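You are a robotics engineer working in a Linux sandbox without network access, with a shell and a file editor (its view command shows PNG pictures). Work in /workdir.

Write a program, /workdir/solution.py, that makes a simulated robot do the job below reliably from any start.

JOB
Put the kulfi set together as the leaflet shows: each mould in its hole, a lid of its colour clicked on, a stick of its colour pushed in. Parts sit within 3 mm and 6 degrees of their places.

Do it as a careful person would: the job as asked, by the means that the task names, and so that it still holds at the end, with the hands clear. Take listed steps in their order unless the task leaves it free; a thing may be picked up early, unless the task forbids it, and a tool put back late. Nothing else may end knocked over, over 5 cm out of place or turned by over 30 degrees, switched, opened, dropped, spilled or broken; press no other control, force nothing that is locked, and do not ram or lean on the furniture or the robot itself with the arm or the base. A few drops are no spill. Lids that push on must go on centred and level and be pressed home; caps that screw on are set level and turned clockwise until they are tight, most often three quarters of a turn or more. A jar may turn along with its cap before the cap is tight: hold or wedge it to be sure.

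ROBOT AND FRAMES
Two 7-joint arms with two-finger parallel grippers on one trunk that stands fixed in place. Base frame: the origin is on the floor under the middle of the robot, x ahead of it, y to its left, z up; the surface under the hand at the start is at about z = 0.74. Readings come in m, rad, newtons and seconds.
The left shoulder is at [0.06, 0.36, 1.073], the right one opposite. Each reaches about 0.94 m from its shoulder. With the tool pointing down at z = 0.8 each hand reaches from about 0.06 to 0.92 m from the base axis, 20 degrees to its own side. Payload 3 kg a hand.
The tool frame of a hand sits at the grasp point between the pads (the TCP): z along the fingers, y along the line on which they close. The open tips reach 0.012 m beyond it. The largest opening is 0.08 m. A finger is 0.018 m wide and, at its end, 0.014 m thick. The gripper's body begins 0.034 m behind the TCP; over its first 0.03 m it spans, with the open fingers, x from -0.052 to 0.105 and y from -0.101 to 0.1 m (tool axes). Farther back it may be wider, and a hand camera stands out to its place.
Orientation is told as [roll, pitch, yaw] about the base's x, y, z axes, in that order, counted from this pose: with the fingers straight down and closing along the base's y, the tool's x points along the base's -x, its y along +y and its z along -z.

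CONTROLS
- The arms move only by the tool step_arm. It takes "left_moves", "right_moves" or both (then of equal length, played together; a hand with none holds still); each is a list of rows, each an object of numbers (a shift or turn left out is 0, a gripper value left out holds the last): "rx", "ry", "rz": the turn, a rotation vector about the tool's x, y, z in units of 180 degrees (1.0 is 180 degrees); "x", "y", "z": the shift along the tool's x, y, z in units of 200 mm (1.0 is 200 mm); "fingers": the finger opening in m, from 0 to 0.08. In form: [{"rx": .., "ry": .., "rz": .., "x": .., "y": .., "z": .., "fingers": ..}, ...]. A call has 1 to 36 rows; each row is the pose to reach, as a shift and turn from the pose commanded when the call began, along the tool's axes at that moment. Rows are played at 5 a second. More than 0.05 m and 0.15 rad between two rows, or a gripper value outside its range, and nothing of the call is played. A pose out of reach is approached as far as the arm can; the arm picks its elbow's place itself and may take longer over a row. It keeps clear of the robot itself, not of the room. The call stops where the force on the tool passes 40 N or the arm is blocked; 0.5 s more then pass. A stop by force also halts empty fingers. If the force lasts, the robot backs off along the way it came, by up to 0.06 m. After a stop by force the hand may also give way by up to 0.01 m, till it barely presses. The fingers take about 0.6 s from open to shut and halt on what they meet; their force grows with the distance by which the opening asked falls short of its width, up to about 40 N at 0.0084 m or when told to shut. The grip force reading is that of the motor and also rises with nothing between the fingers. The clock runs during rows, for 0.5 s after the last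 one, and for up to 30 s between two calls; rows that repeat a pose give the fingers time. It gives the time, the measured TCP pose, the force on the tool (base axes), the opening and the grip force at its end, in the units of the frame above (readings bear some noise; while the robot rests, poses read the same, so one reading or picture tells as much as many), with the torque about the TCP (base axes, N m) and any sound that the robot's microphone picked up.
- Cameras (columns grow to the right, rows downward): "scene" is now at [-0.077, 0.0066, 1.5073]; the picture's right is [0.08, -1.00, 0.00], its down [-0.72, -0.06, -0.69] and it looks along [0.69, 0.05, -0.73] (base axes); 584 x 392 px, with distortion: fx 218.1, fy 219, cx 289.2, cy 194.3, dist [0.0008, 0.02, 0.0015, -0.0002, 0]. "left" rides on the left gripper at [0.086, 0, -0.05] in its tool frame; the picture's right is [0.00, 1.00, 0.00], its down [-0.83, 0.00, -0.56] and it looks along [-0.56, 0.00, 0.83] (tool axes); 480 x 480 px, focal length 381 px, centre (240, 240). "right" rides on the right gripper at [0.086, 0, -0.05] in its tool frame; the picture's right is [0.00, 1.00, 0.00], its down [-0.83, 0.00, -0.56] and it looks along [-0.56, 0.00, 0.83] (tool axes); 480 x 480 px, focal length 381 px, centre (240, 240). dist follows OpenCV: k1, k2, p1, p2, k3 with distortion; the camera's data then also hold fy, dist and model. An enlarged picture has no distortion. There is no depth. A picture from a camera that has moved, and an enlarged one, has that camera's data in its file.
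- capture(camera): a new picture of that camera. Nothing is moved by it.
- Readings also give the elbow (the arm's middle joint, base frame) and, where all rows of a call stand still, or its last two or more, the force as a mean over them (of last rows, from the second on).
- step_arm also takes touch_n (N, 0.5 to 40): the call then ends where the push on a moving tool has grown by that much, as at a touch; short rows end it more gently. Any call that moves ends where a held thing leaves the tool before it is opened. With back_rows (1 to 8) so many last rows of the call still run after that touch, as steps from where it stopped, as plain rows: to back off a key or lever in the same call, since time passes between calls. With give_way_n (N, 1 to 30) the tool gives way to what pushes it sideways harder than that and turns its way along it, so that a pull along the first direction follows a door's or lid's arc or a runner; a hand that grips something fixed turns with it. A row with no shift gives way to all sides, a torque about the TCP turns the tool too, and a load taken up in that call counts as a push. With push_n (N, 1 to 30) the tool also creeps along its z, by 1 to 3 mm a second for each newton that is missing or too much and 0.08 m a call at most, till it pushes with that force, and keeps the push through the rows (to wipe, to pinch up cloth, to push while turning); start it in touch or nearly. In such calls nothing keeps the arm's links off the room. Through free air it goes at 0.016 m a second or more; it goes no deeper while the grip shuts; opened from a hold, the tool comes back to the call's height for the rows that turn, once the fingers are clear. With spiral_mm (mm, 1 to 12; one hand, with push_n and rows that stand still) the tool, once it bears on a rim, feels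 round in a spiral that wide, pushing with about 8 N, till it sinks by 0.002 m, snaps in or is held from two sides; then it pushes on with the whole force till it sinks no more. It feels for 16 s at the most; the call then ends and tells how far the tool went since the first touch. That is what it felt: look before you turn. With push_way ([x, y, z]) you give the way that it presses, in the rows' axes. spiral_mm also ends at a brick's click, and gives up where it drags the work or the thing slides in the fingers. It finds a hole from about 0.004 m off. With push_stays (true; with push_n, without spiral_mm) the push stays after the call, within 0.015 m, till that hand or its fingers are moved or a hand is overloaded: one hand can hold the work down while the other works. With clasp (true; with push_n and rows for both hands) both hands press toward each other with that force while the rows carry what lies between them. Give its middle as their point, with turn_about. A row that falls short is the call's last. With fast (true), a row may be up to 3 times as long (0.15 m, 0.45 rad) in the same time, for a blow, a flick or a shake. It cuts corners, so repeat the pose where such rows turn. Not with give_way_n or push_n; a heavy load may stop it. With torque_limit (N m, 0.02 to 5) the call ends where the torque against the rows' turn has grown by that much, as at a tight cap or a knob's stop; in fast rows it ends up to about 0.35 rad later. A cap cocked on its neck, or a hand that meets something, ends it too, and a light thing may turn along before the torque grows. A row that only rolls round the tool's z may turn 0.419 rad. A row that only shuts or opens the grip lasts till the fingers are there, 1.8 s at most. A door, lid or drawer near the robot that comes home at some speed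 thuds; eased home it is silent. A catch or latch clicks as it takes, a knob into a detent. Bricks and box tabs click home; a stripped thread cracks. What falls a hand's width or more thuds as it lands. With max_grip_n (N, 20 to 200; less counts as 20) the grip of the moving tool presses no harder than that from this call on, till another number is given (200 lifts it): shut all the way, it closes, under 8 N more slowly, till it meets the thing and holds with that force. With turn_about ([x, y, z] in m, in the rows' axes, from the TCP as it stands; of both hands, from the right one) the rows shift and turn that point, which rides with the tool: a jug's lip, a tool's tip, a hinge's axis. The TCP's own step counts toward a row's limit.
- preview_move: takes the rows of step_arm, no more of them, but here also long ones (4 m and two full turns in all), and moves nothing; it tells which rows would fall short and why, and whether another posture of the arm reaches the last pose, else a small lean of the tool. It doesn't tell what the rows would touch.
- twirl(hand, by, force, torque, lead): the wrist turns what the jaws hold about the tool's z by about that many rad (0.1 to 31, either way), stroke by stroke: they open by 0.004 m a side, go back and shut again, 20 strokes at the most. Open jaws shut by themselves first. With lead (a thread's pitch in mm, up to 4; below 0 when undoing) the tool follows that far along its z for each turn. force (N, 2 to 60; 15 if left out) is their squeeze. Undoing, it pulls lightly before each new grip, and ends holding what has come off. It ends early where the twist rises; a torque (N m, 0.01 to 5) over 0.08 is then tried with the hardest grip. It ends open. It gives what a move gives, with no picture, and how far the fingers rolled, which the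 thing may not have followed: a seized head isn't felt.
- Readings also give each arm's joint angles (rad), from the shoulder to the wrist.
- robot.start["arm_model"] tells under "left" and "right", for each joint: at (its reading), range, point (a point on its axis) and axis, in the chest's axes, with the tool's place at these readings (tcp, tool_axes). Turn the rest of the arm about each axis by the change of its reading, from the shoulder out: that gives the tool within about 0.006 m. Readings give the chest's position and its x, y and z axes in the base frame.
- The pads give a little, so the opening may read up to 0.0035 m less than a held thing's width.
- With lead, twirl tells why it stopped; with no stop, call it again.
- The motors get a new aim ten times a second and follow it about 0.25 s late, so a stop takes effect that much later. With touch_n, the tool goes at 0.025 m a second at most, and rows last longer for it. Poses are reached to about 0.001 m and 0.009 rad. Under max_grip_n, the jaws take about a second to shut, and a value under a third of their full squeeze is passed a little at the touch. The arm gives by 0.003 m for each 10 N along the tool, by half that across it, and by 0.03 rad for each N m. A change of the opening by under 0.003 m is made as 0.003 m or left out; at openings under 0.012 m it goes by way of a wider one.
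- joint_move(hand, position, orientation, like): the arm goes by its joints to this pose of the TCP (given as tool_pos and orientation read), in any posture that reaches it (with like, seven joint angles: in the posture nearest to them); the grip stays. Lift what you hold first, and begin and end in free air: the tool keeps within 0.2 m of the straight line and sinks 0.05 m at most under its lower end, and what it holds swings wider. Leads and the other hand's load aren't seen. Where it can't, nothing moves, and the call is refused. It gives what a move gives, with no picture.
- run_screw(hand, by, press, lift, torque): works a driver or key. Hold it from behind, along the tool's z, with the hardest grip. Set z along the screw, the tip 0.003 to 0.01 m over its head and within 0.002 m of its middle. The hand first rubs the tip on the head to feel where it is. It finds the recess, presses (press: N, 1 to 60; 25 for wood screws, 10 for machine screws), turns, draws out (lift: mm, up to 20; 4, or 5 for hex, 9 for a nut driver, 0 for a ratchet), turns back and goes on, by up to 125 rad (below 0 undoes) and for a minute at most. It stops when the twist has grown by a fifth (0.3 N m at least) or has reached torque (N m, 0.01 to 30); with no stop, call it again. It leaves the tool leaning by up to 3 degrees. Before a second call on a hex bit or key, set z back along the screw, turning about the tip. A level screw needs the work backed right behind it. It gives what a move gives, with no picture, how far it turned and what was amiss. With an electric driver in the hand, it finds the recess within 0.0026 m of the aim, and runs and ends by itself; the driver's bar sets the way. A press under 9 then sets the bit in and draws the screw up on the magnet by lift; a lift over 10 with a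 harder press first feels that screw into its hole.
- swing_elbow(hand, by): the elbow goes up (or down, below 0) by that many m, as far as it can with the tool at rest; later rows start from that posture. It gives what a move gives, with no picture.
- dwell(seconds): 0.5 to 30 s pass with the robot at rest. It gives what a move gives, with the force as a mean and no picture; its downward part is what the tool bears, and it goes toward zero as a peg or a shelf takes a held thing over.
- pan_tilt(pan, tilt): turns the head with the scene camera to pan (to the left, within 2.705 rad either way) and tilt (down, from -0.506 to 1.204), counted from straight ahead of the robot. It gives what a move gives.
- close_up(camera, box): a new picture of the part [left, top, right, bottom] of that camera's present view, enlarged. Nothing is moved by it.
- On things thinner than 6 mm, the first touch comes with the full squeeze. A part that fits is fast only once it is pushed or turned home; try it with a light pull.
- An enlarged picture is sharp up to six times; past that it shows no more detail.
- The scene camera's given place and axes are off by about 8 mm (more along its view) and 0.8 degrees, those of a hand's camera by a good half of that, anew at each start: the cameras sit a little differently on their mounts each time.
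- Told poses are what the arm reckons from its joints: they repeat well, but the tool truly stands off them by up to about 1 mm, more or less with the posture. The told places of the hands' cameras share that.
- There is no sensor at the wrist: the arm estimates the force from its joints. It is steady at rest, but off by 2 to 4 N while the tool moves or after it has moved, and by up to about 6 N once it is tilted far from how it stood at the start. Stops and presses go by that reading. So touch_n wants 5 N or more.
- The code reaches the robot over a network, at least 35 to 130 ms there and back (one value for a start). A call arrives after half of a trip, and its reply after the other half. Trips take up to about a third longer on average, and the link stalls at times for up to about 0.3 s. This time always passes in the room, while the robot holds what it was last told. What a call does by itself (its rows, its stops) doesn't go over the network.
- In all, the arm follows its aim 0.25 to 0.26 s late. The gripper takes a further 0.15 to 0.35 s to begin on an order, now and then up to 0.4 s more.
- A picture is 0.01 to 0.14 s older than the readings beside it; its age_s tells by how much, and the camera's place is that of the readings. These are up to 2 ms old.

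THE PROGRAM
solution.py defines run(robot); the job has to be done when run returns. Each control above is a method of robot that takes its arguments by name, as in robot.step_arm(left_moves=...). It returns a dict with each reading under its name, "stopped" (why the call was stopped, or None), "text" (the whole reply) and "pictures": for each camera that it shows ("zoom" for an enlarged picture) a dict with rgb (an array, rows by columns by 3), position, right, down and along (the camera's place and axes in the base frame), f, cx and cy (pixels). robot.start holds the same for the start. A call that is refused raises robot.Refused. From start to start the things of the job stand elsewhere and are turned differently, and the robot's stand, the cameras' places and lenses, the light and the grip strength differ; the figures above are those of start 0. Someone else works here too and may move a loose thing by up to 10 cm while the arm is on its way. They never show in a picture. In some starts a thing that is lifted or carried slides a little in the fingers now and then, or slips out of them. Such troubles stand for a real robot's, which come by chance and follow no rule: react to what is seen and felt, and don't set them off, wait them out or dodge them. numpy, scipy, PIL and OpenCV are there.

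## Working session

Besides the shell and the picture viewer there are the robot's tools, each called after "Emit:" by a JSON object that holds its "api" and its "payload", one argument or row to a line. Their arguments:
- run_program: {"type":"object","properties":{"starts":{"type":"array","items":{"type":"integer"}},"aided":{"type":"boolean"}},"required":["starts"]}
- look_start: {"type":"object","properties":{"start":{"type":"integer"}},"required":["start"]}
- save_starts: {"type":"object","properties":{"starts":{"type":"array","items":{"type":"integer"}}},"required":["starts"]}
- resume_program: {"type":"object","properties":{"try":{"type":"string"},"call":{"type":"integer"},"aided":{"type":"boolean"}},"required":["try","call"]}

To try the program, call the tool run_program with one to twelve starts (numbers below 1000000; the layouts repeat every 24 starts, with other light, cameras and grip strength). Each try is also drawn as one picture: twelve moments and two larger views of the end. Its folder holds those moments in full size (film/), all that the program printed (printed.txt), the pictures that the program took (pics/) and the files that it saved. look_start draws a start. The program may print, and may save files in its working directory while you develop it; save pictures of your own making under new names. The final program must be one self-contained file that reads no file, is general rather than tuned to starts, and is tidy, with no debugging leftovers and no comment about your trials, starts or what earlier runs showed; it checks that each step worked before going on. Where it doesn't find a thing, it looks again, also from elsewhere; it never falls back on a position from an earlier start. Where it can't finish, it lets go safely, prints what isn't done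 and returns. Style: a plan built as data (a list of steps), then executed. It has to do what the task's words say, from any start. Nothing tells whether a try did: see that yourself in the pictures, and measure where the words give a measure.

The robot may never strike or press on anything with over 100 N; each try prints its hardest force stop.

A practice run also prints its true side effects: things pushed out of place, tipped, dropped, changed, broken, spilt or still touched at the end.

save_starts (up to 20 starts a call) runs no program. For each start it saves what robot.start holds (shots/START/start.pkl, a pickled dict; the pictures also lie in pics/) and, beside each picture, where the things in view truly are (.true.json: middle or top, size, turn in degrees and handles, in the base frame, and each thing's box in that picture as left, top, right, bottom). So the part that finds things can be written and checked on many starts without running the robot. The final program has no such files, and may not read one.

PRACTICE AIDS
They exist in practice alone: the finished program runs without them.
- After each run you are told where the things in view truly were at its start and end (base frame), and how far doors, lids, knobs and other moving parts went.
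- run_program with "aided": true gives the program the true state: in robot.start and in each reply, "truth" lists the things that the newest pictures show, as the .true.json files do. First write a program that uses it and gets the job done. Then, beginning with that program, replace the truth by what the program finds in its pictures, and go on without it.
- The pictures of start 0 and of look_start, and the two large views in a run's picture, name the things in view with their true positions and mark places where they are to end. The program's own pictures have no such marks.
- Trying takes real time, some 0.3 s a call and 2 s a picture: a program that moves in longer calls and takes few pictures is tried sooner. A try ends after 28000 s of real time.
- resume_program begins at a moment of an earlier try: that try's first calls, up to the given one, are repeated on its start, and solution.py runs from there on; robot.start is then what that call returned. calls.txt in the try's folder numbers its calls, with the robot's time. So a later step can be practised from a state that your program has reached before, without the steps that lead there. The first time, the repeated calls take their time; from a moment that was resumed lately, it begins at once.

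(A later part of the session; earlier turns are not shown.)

View /workdir/start0/pics/000_scene.png

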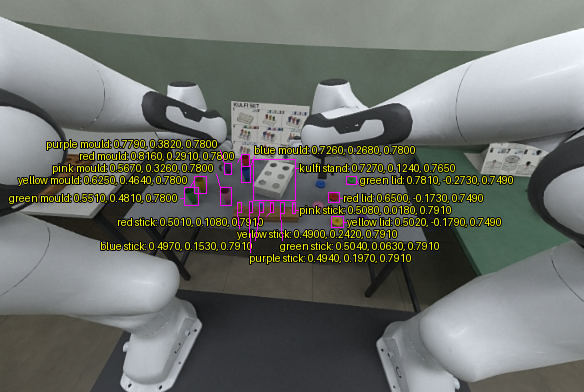

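```bash
cd /workdir && head -60 dev/truth.txt; cat dev/sheet.py; cat dev/t3.py dev/t4.py dev/t5.py; ls runs runs/008_start0; cat runs/007_start0/printed.txt | cut -c1-420 | head -60
```

```text
0 [0.5035, 0.3296, 1.0091] [0.4809, -0.0646, 1.0439] [-0.0001, -0.0, 1.0731] [0.077, 0.812] (392, 584, 3) 381.4 381.4
    kulfi stand [0.727, 0.124, 0.765] [0.216, 0.14, 0.05] 165.0 0 [0.74, 0.79]
    red mould [0.816, 0.291, 0.78] [0.042, 0.042, 0.08] -116.0 0 [0.74, 0.82]
    red stick [0.501, 0.108, 0.791] [0.013, 0.013, 0.092] -86.0 2 [0.745, 0.837]
    yellow mould [0.625, 0.464, 0.78] [0.042, 0.042, 0.08] -18.0 0 [0.74, 0.82]
    yellow stick [0.49, 0.242, 0.791] [0.013, 0.013, 0.092] -86.0 2 [0.745, 0.837]
    green mould [0.551, 0.481, 0.78] [0.042, 0.042, 0.08] -22.0 0 [0.74, 0.82]
    green stick [0.504, 0.063, 0.791] [0.013, 0.013, 0.092] -86.0 2 [0.745, 0.837]
    blue mould [0.726, 0.268, 0.78] [0.042, 0.042, 0.08] 44.0 0 [0.74, 0.82]
    blue stick [0.497, 0.153, 0.791] [0.013, 0.013, 0.092] -86.0 2 [0.745, 0.837]
    pink mould [0.567, 0.326, 0.78] [0.042, 0.042, 0.08] 30.0 0 [0.74, 0.82]
    pink stick [0.508, 0.018, 0.791] [0.013, 0.013, 0.092] -86.0 2 [0.745, 0.837]
    purple mould [0.779, 0.382, 0.78] [0.042, 0.042, 0.08] -51.0 0 [0.74, 0.82]
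    purple stick [0.494, 0.197, 0.791] [0.013, 0.013, 0.092] -86.0 2 [0.745, 0.837]
    red lid [0.65, -0.173, 0.749] [0.05, 0.05, 0.018] -175.0 0 [0.74, 0.758]
    yellow lid [0.502, -0.179, 0.749] [0.05, 0.05, 0.018] -103.0 0 [0.74, 0.758]
    green lid [0.781, -0.273, 0.749] [0.05, 0.05, 0.018] 92.0 0 [0.74, 0.758]
1 [0.603, 0.2677, 1.0147] [0.5917, -0.2515, 1.0741] [-0.0, 0.0, 1.0731] [-0.031, 0.773] (392, 584, 3) 381.4 381.4
    kulfi stand [0.806, 0.02, 0.765] [0.216, 0.14, 0.05] 165.0 0 [0.74, 0.79]
    red mould [0.67, 0.276, 0.78] [0.042, 0.042, 0.08] -94.0 0 [0.74, 0.82]
    red stick [0.575, -0.042, 0.791] [0.013, 0.013, 0.092] -98.0 2 [0.745, 0.837]
    yellow mould [0.649, 0.208, 0.78] [0.042, 0.042, 0.08] -179.0 0 [0.74, 0.82]
    yellow stick [0.595, 0.091, 0.791] [0.013, 0.013, 0.092] -98.0 2 [0.745, 0.837]
    green mould [0.765, 0.189, 0.78] [0.042, 0.042, 0.08] 177.0 0 [0.74, 0.82]
    green stick [0.569, -0.087, 0.791] [0.013, 0.013, 0.092] -98.0 2 [0.745, 0.837]
    blue mould [0.832, 0.336, 0.78] [0.042, 0.042, 0.08] -3.0 0 [0.74, 0.82]
    blue stick [0.582, 0.002, 0.791] [0.013, 0.013, 0.092] -98.0 2 [0.745, 0.837]
    pink mould [0.749, 0.368, 0.78] [0.042, 0.042, 0.08] 34.0 0 [0.74, 0.82]
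    pink stick [0.563, -0.131, 0.791] [0.013, 0.013, 0.092] -98.0 2 [0.745, 0.837]
    purple mould [0.568, 0.277, 0.78] [0.042, 0.042, 0.08] -96.0 0 [0.74, 0.82]
    purple stick [0.588, 0.047, 0.791] [0.013, 0.013, 0.092] -98.0 2 [0.745, 0.837]
    red lid [0.897, -0.198, 0.749] [0.05, 0.05, 0.018] 156.0 0 [0.74, 0.758]
    yellow lid [0.928, -0.325, 0.749] [0.05, 0.05, 0.018] 140.0 0 [0.74, 0.758]
    green lid [0.679, -0.141, 0.749] [0.05, 0.05, 0.018] -96.0 0 [0.74, 0.758]
2 [0.5938, 0.3607, 1.0459] [0.6221, -0.1226, 1.036] [0.0001, -0.0, 1.0729] [0.333, 0.641] (392, 584, 3) 381.4 381.4
    kulfi stand [0.789, 0.126, 0.765] [0.216, 0.14, 0.05] 97.0 0 [0.74, 0.79]
    red mould [0.663, 0.267, 0.78] [0.042, 0.042, 0.08] -75.0 0 [0.74, 0.82]
    red stick [0.549, 0.011, 0.791] [0.013, 0.013, 0.092] -90.0 2 [0.745, 0.837]
    yellow mould [0.615, 0.424, 0.78] [0.042, 0.042, 0.08] -17.0 0 [0.74, 0.82]
    yellow stick [0.549, 0.146, 0.791] [0.013, 0.013, 0.092] -90.0 2 [0.745, 0.837]
    green mould [0.616, 0.136, 0.78] [0.042, 0.042, 0.08] 178.0 0 [0.74, 0.82]
    green stick [0.549, -0.034, 0.791] [0.013, 0.013, 0.092] -90.0 2 [0.745, 0.837]
    blue mould [0.549, 0.293, 0.78] [0.042, 0.042, 0.08] -52.0 0 [0.74, 0.82]
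    blue stick [0.549, 0.056, 0.791] [0.013, 0.013, 0.092] -90.0 2 [0.745, 0.837]
    pink mould [0.477, 0.078, 0.78] [0.042, 0.042, 0.08] -174.0 0 [0.74, 0.82]
    pink stick [0.549, -0.079, 0.791] [0.013, 0.013, 0.092] -90.0 2 [0.745, 0.837]
    purple mould [0.76, 0.3, 0.78] [0.042, 0.042, 0.08] 7.0 0 [0.74, 0.82]
    purple stick [0.549, 0.101, 0.791] [0.013, 0.013, 0.092] -90.0 2 [0.745, 0.837]
    red lid [0.666, -0.163, 0.749] [0.05, 0.05, 0.018] -94.0 0 [0.74, 0.758]
    yellow lid [0.64, -0.237, 0.749] [0.05, 0.05, 0.018] -98.0 0 [0.74, 0.758]
    green lid [0.861, -0.396, 0.749] [0.05, 0.05, 0.018] 40.0 0 [0.74, 0.758]
3 [0.5862, 0.2898, 1.075] [0.6592, -0.2117, 1.0863] [0.0001, 0.0001, 1.0729] [0.031, 0.815] (392, 584, 3) 381.4 381.4
    kulfi stand [0.728, 0.043, 0.765] [0.216, 0.14, 0.05] -23.0 0 [0.74, 0.79]
    red mould [0.721, 0.248, 0.78] [0.042, 0.042, 0.08] -168.0 0 [0.74, 0.82]
    red stick [0.507, -0.035, 0.791] [0.013, 0.013, 0.092] -98.0 2 [0.745, 0.837]
    yellow mould [0.642, 0.313, 0.78] [0.042, 0.042, 0.08] -106.0 0 [0.74, 0.82]
    yellow stick [0.525, 0.099, 0.791] [0.013, 0.013, 0.092] -98.0 2 [0.745, 0.837]
    green mould [0.847, 0.2, 0.78] [0.042, 0.042, 0.08] -176.0 0 [0.74, 0.82]
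    green stick [0.501, -0.08, 0.791] [0.013, 0.013, 0.092] -98.0 2 [0.745, 0.837]
    blue mould [0.657, 0.449, 0.78] [0.042, 0.042, 0.08] -99.0 0 [0.74, 0.82]
import pickle,sys,cv2,numpy as np
L=pickle.load(open(sys.argv[1]+'/log.pkl','rb'))
tags=sys.argv[3:]; n=int(sys.argv[2])
ims=[]
for e in L:
    if not tags or e[0] in tags:
        im=cv2.resize(e[2]['rgb'],(480,480))[::-1,::-1,::-1].copy() if e[1]!='scene' else cv2.resize(e[2]['rgb'],(480,480))[...,::-1].copy()
        cv2.putText(im,e[0],(5,470),0,0.6,(0,255,255),1); ims.append(im)
while len(ims)%n: ims.append(np.zeros_like(ims[0]))
cv2.imwrite('/workdir/dev/v.png',np.vstack([np.hstack(ims[i:i+n]) for i in range(0,len(ims),n)]))
exec(open('/workdir/dev/t2.py').read().rsplit("if __name__",1)[0])
L,T,M,S,C,things=calib('runs/008_start0',False)
for h,vs in (('left',C[:6]),('right',C[6:])): fit(things,vs,standing,(0.003,0.0015,0.001,0.001),mounts=True); print(M[h][:3]*1e3,np.degrees(M[h][3:]))
def prof(t,v,bin):
    P,nn,o,ok=find_edges(t,v,0.0008); loc=(P-t.foot)@t.axes; d=v.local(P)[:,2]; oo=o*d/v.f*1e3
    key=np.round(loc[:,2]*1e3/bin)*bin
    print('     ',[(float(k),int((ok&(key==k)).sum()),round(float(np.median(oo[ok&(key==k)])),2)) for k in np.unique(key[ok])])
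ims=[]
for run,items in (('006',[('lid_held','lid','red',.0135,.049),('stick_held','stick','pink',.077,.012),('stick_held2_z','stick','pink',.077,.012)]),('007',[('m_held','mould','green',.072,.04),('l_over','lid','green',.0128,.049),('s_over','stick','green',.077,.012)])):
    G={e[0]:e for e in pickle.load(open(f'runs/{run}_start0/log.pkl','rb'))}
    for tag,kind,col,h,gap in items:
        e=G[tag]; v=View(e[2],M[e[1]],gap)
        t=Thing(kind,col,v.tool_at+v.tool_axes[:,2]*h,v.tool_axes@np.diag([-1.,1,-1]))
        t=fit([t],[v],[.004,.002,.004,.03,.15,0],frame=v.tool_axes)[0]
        print(tag,'grip pt',(t.at(h)-v.tool_at)@v.tool_axes*1e3,'foot',(t.foot-v.tool_at)@v.tool_axes*1e3,'axis deg',np.degrees(t.axis@v.tool_axes)[:2],'sup %.2f'%t.support,'world foot',t.foot*1e3); prof(t,v,{'lid':3.6,'stick':8,'mould':10}[kind])
        ims.append(overlay(v,[t],1))
for tag,kind,z in (('m_after','mould',.748),('m_after_z','mould',.748),('l_after','lid',.820),('l_after_z','lid',.820)):
    e=G[tag]; v=View(e[2],M[e[1]],.06)
    for sz in (0,0.003):
        t=fit([Thing(kind,'green',np.array([.646,.03,z]))],[v],[.01,.01,sz,0,0,0])[0]; print(tag,t.foot*1e3,t.support)
    prof(t,v,{'lid':3.6,'stick':8,'mould':10}[kind])
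    if tag.endswith('r'): ims.append(overlay(v,[t],1))
cv2.imwrite('dev/v.png',np.vstack([np.hstack(ims[:4]),np.hstack(ims[4:8])]))
exec(open('/workdir/dev/t2.py').read().rsplit("if __name__",1)[0])
def tri(vs,ps):
    A=np.zeros((3,3));b=np.zeros(3)
    for v,p in zip(vs,ps):
        d=unit(v.axes@np.r_[(np.array(p)-v.centre)/v.f,1]); Pm=np.eye(3)-np.outer(d,d); A+=Pm;b+=Pm@v.at
    return np.linalg.solve(A,b)
def panel(view):
    blobs={}
    for colour in COLOURS:
        blobs[colour]=[]
        mask=cv2.morphologyEx(np.uint8(view.labels==LABEL[colour]),cv2.MORPH_CLOSE,np.ones((3,3)))
        for c in cv2.findContours(mask,cv2.RETR_EXTERNAL,cv2.CHAIN_APPROX_NONE)[0]:
            a=cv2.contourArea(c)
            if a>60 and not view.blind[c[:,0,1],c[:,0,0]].any():
                ce,ax,_=cv2.fitEllipse(c)
                if abs(a/(np.pi/4*ax[0]*ax[1])-1)<0.04: blobs[colour].append((np.array(ce),a))
    for c0,a0 in blobs['yellow']:
        six=[min(blobs[c],key=lambda b:np.linalg.norm(b[0]-c0),default=None) for c in ['red','yellow','green','blue','pink','purple']]
        if all(b is not None and 0.5<b[1]/a0<2 and np.linalg.norm(b[0]-c0)<4*np.sqrt(a0) for b in six): return np.array([b[0] for b in six])
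np.set_printoptions(precision=4)
for n,run in enumerate(sys.argv[1:]):
    L,T,M,S,C,things=calib(run,False)
    F=[(v,panel(v)) for v in S+C]; F=[f for f in F if f[1] is not None]; print(run,len(F))
    if len(F)>1:
        P=np.array([tri([f[0] for f in F],[f[1][i] for f in F]) for i in range(6)])
        ex=(P[2]+P[5]-P[0]-P[3])/4; up=(P[:3]-P[3:]).mean(0)
        print(P.mean(0),'ex',ex,np.linalg.norm(ex),'up',up,np.linalg.norm(up),np.degrees(np.arccos(unit(up)[2])))
        if n==0:
            o=P.mean(0); ex=unit(ex); up=unit(up); g=np.mgrid[0.25:-0.08:-0.001,-0.36:0.12:0.001]
            X=o+g[0][...,None]*up+g[1][...,None]*ex
            sc=L[-1][2]; G={e[0]:e for e in pickle.load(open('runs/007_start0/log.pkl','rb'))}
            v=View(G['side'][2],M['left'],.06)
            a=np.uint8(np.clip(sample(v.rgb,v.project(X),smooth=True)*110,0,255))
    if n==0:
        sk=find_parts('stick',COLOURS,S,things[0]); c=np.mean([s.foot for s in sk.values()],0); d=unit(sk['yellow'].foot-sk['pink'].foot); e=np.cross(UP,d)
        outs=[]
        for z in (.765,.77,.775):
            g=np.mgrid[-.055:.055:.001,-.2:.2:.001]; X=c*[1,1,0]+UP*z+g[0][...,None]*e+g[1][...,None]*d
            outs.append(np.uint8(np.clip(np.mean([sample(v.rgb,v.project(X),smooth=True) for v in (S[0],S[1],S[5])],0)*110,0,255)))
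        im=np.hstack([a,np.vstack(outs)[:a.shape[0]]]); im=cv2.resize(im[...,::-1],None,fx=2,fy=2); cv2.imwrite('dev/v.png',im)
exec(open('/workdir/dev/t2.py').read().rsplit("if __name__",1)[0])
np.set_printoptions(precision=3)
for n,run in enumerate(sys.argv[1:]):
    L,T,M,S,C,things=calib(run,False)
    r=find_rack(S); print('rack',r.foot,np.degrees(r.yaw),r.support,np.mean([t['centre'] for k,t in T.items() if 'stick' in k],0),T['red stick']['yaw'])
    for v in S+C:
        o=read_leaflet(v)
        if o: print('   ',o[0],o[1].foot,np.degrees(o[1].yaw).round(1))
    o=[]
    for t in things:
        if t.kind=='mould':
            for v in C:
                d=v.local(t.at(.04))[2]
                if 0.06<d<0.25:
                    e=edges_along(mouth_outline,t,v,0.001,v.f/d)
                    if e and e[3].sum()>20: o.append((np.median(e[2][e[3]]*v.local(e[0][e[3]])[:,2]/v.f*1e3),e[3].mean()))
    print('mouth',np.median(o,0),np.std(o,0),len(o))
runs:
002_start1
004_start0
005_start0
006_start0
007_start0
008_start0
008_start1
008_start2
008_start3

runs/008_start0:
calls.txt
film
film.png
log.pkl
pics
printed.txt
solution.py
in t 10.9 [0.7265, 0.1239, 0.7903] [0.001, -0.002, -0.262] F [-0.8, 0.5, -0.2] gap 0.054 0.0 None {}
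grip t 12.6 [0.7265, 0.1239, 0.7903] [0.0, 0.003, -0.262] F [-1.0, 0.9, 2.5] gap 0.0334 39.8 None {}
up t 13.6 [0.7269, 0.1243, 0.819] [-0.002, 0.007, -0.262] F [0.7, 0.5, -1.8] gap 0.0334 40.0 None {}
   TRUE kulfi stand [0.727, 0.124, 0.794] 165.0 0 [0.768, 0.819]
moved t 17.1 [0.6795, 0.0303, 0.8208] [0.002, 0.002, -1.574] F [0.4, -0.3, -3.2] gap 0.0332 39.9 None {}
   TRUE kulfi stand [0.68, 0.03, 0.795] 90.0 0 [0.77, 0.821]
STOP stopped in row 4 (left hand): the force on the tool changed by as much as was asked; the commanded pose now lies on the row's line, as far along as the tool got
set t 19.3 [0.6795, 0.0295, 0.7904] [0.002, 0.002, -1.574] F [0.3, -0.3, -3.4] gap 0.0332 40.2 stopped in row 4 (left hand): the force on the tool changed by as much as was asked; the commanded pose now lies on the row's line, as far along as the tool got {}
   TRUE kulfi stand [0.68, 0.029, 0.765] 90.0 0 [0.74, 0.79]
[0.646 0.029]
grip t 30.7 [0.5514, 0.4811, 0.8123] [-0.005, 0.005, 0.0] F [0.7, -1.9, -0.3] gap 0.04 17.6 None {}
   TRUE green mould [0.55, 0.481, 0.899] -22.0 0 [0.859, 0.939]
STOP stopped in row 7 (left hand): the force on the tool changed by as much as was asked; the commanded pose now lies on the row's line, as far along as the tool got
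m in t 40.3 [0.646, 0.0291, 0.8201] [0.002, 0.004, -0.78] F [-0.8, 0.1, 0.3] gap 0.04 18.0 stopped in row 7 (left hand): the force on the tool changed by as much as was asked; the commanded pose now lies on the row's line, as far along as the tool got {}
   TRUE green mould [0.646, 0.03, 0.788] -66.0 1 [0.748, 0.828]
   TRUE kulfi stand [0.68, 0.029, 0.765] 90.0 0 [0.74, 0.79]
   TRUE green mould [0.646, 0.03, 0.788] -66.0 0 [0.748, 0.828]
grip t 52.5 [0.7806, -0.2725, 0.7528] [0.0, 0.004, 0.0] F [1.0, 0.6, 0.2] gap 0.0491 39.8 None {}
   TRUE green lid [0.646, 0.03, 0.849] 138.0 0 [0.84, 0.858]
STOP stopped in row 13 (right hand): the force on the tool changed by as much as was asked; the commanded pose now lies on the row's line, as far along as the tool got
l touch t 61.4 [0.6461, 0.0302, 0.834] [-0.004, 0.0, 0.786] F [2.2, -1.7, 0.2] gap 0.0491 40.0 stopped in row 13 (right hand): the force on the tool changed by as much as was asked; the commanded pose now lies on the row's line, as far along as the tool got {}
   TRUE green mould [0.646, 0.03, 0.788] -66.0 0 [0.748, 0.828]
   TRUE green lid [0.646, 0.031, 0.83] 138.0 0 [0.821, 0.84]
l push t 62.3 [0.6457, 0.0302, 0.8339] [0.0, 0.005, 0.785] F [1.4, -1.7, 1.8] gap 0.0491 40.0 None {}
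   TRUE green mould [0.646, 0.03, 0.788] -66.0 0 [0.748, 0.828]
   TRUE green lid [0.645, 0.031, 0.83] 138.0 0 [0.821, 0.839]
l push t 63.1 [0.6457, 0.0303, 0.8338] [0.0, 0.005, 0.785] F [1.3, -1.8, 3.7] gap 0.0491 40.5 None {}
   TRUE green mould [0.646, 0.03, 0.788] -66.0 0 [0.748, 0.828]
   TRUE green lid [0.646, 0.031, 0.83] 138.0 0 [0.821, 0.839]
l push t 64.0 [0.6459, 0.0304, 0.8337] [0.0, 0.005, 0.785] F [0.5, -2.4, 5.3] gap 0.0491 39.8 None {}
   TRUE green mould [0.646, 0.03, 0.788] -66.0 0 [0.748, 0.828]
   TRUE green lid [0.646, 0.031, 0.83] 138.0 0 [0.821, 0.839]
l push t 64.9 [0.6461, 0.0305, 0.8337] [0.0, 0.005, 0.785] F [-0.1, -2.9, 7.2] gap 0.0491 40.0 None {}
   TRUE green mould [0.646, 0.03, 0.788] -66.0 0 [0.748, 0.828]
   TRUE green lid [0.646, 0.031, 0.83] 138.0 0 [0.821, 0.839]
l push t 65.7 [0.6459, 0.0302, 0.8336] [-0.001, 0.002, 0.786] F [0.9, -1.2, 8.1] gap 0.0491 39.8 None {}
   TRUE green mould [0.646, 0.03, 0.788] -66.0 0 [0.748, 0.828]
   TRUE green lid [0.646, 0.031, 0.83] 138.0 0 [0.821, 0.839]
l push t 66.5 [0.6461, 0.0303, 0.8336] [-0.001, 0.002, 0.786] F [0.5, -0.8, 9.4] gap 0.0491 39.7 None {}
   TRUE green mould [0.646, 0.03, 0.788] -66.0 0 [0.748, 0.828]
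   TRUE green lid [0.646, 0.031, 0.83] 138.0 0 [0.821, 0.839]
l push t 67.3 [0.6462, 0.0305, 0.8335] [-0.001, 0.002, 0.786] F [0.3, -2.1, 11.2] gap 0.0491 40.2 None {}
   TRUE green mould [0.646, 0.03, 0.788] -66.0 0 [0.748, 0.828]
   TRUE green lid [0.646, 0.031, 0.83] 137.0 0 [0.821, 0.839]
l push t 68.4 [0.6463, 0.0304, 0.8335] [0.0, 0.002, 0.787] F [0.1, -1.4, 12.5] gap 0.0491 39.8 None {}
   TRUE green mould [0.646, 0.03, 0.788] -66.0 0 [0.748, 0.828]
   TRUE green lid [0.646, 0.031, 0.83] 138.0 0 [0.821, 0.839]
l push t 69.2 [0.6465, 0.0306, 0.8334] [0.0, 0.002, 0.785] F [-1.1, -3.2, 15.0] gap 0.0491 39.9 None {}
   TRUE green mould [0.646, 0.03, 0.788] -66.0 0 [0.747, 0.828]
   TRUE green lid [0.646, 0.031, 0.83] 137.0 0 [0.821, 0.839]
l push t 70.0 [0.6467, 0.0305, 0.8333] [0.0, 0.0, 0.785] F [-1.1, -2.2, 15.0] gap 0.0491 39.9 None {}
   TRUE green mould [0.646, 0.03, 0.788] -66.0 1 [0.747, 0.828]
   TRUE green lid [0.647, 0.031, 0.83] 138.0 0 [0.821, 0.839]
l push t 70.9 [0.6468, 0.0305, 0.8332] [0.0, 0.0, 0.785] F [-1.6, -2.5, 16.6] gap 0.0491 40.0 None {}
   TRUE green mould [0.646, 0.03, 0.788] -66.0 1 [0.747, 0.828]
   TRUE green lid [0.647, 0.031, 0.83] 138.0 0 [0.82, 0.839]
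l push t 71.7 [0.6465, 0.0305, 0.8321] [0.0, 0.0, 0.787] F [-2.5, -2.7, 17.9] gap 0.0491 39.9 None {'heard': 'snap'}
   TRUE green mould [0.646, 0.03, 0.788] -66.0 1 [0.747, 0.828]
   TRUE green lid [0.646, 0.031, 0.829] 138.0 1 [0.819, 0.838]
clock: 71.7
```

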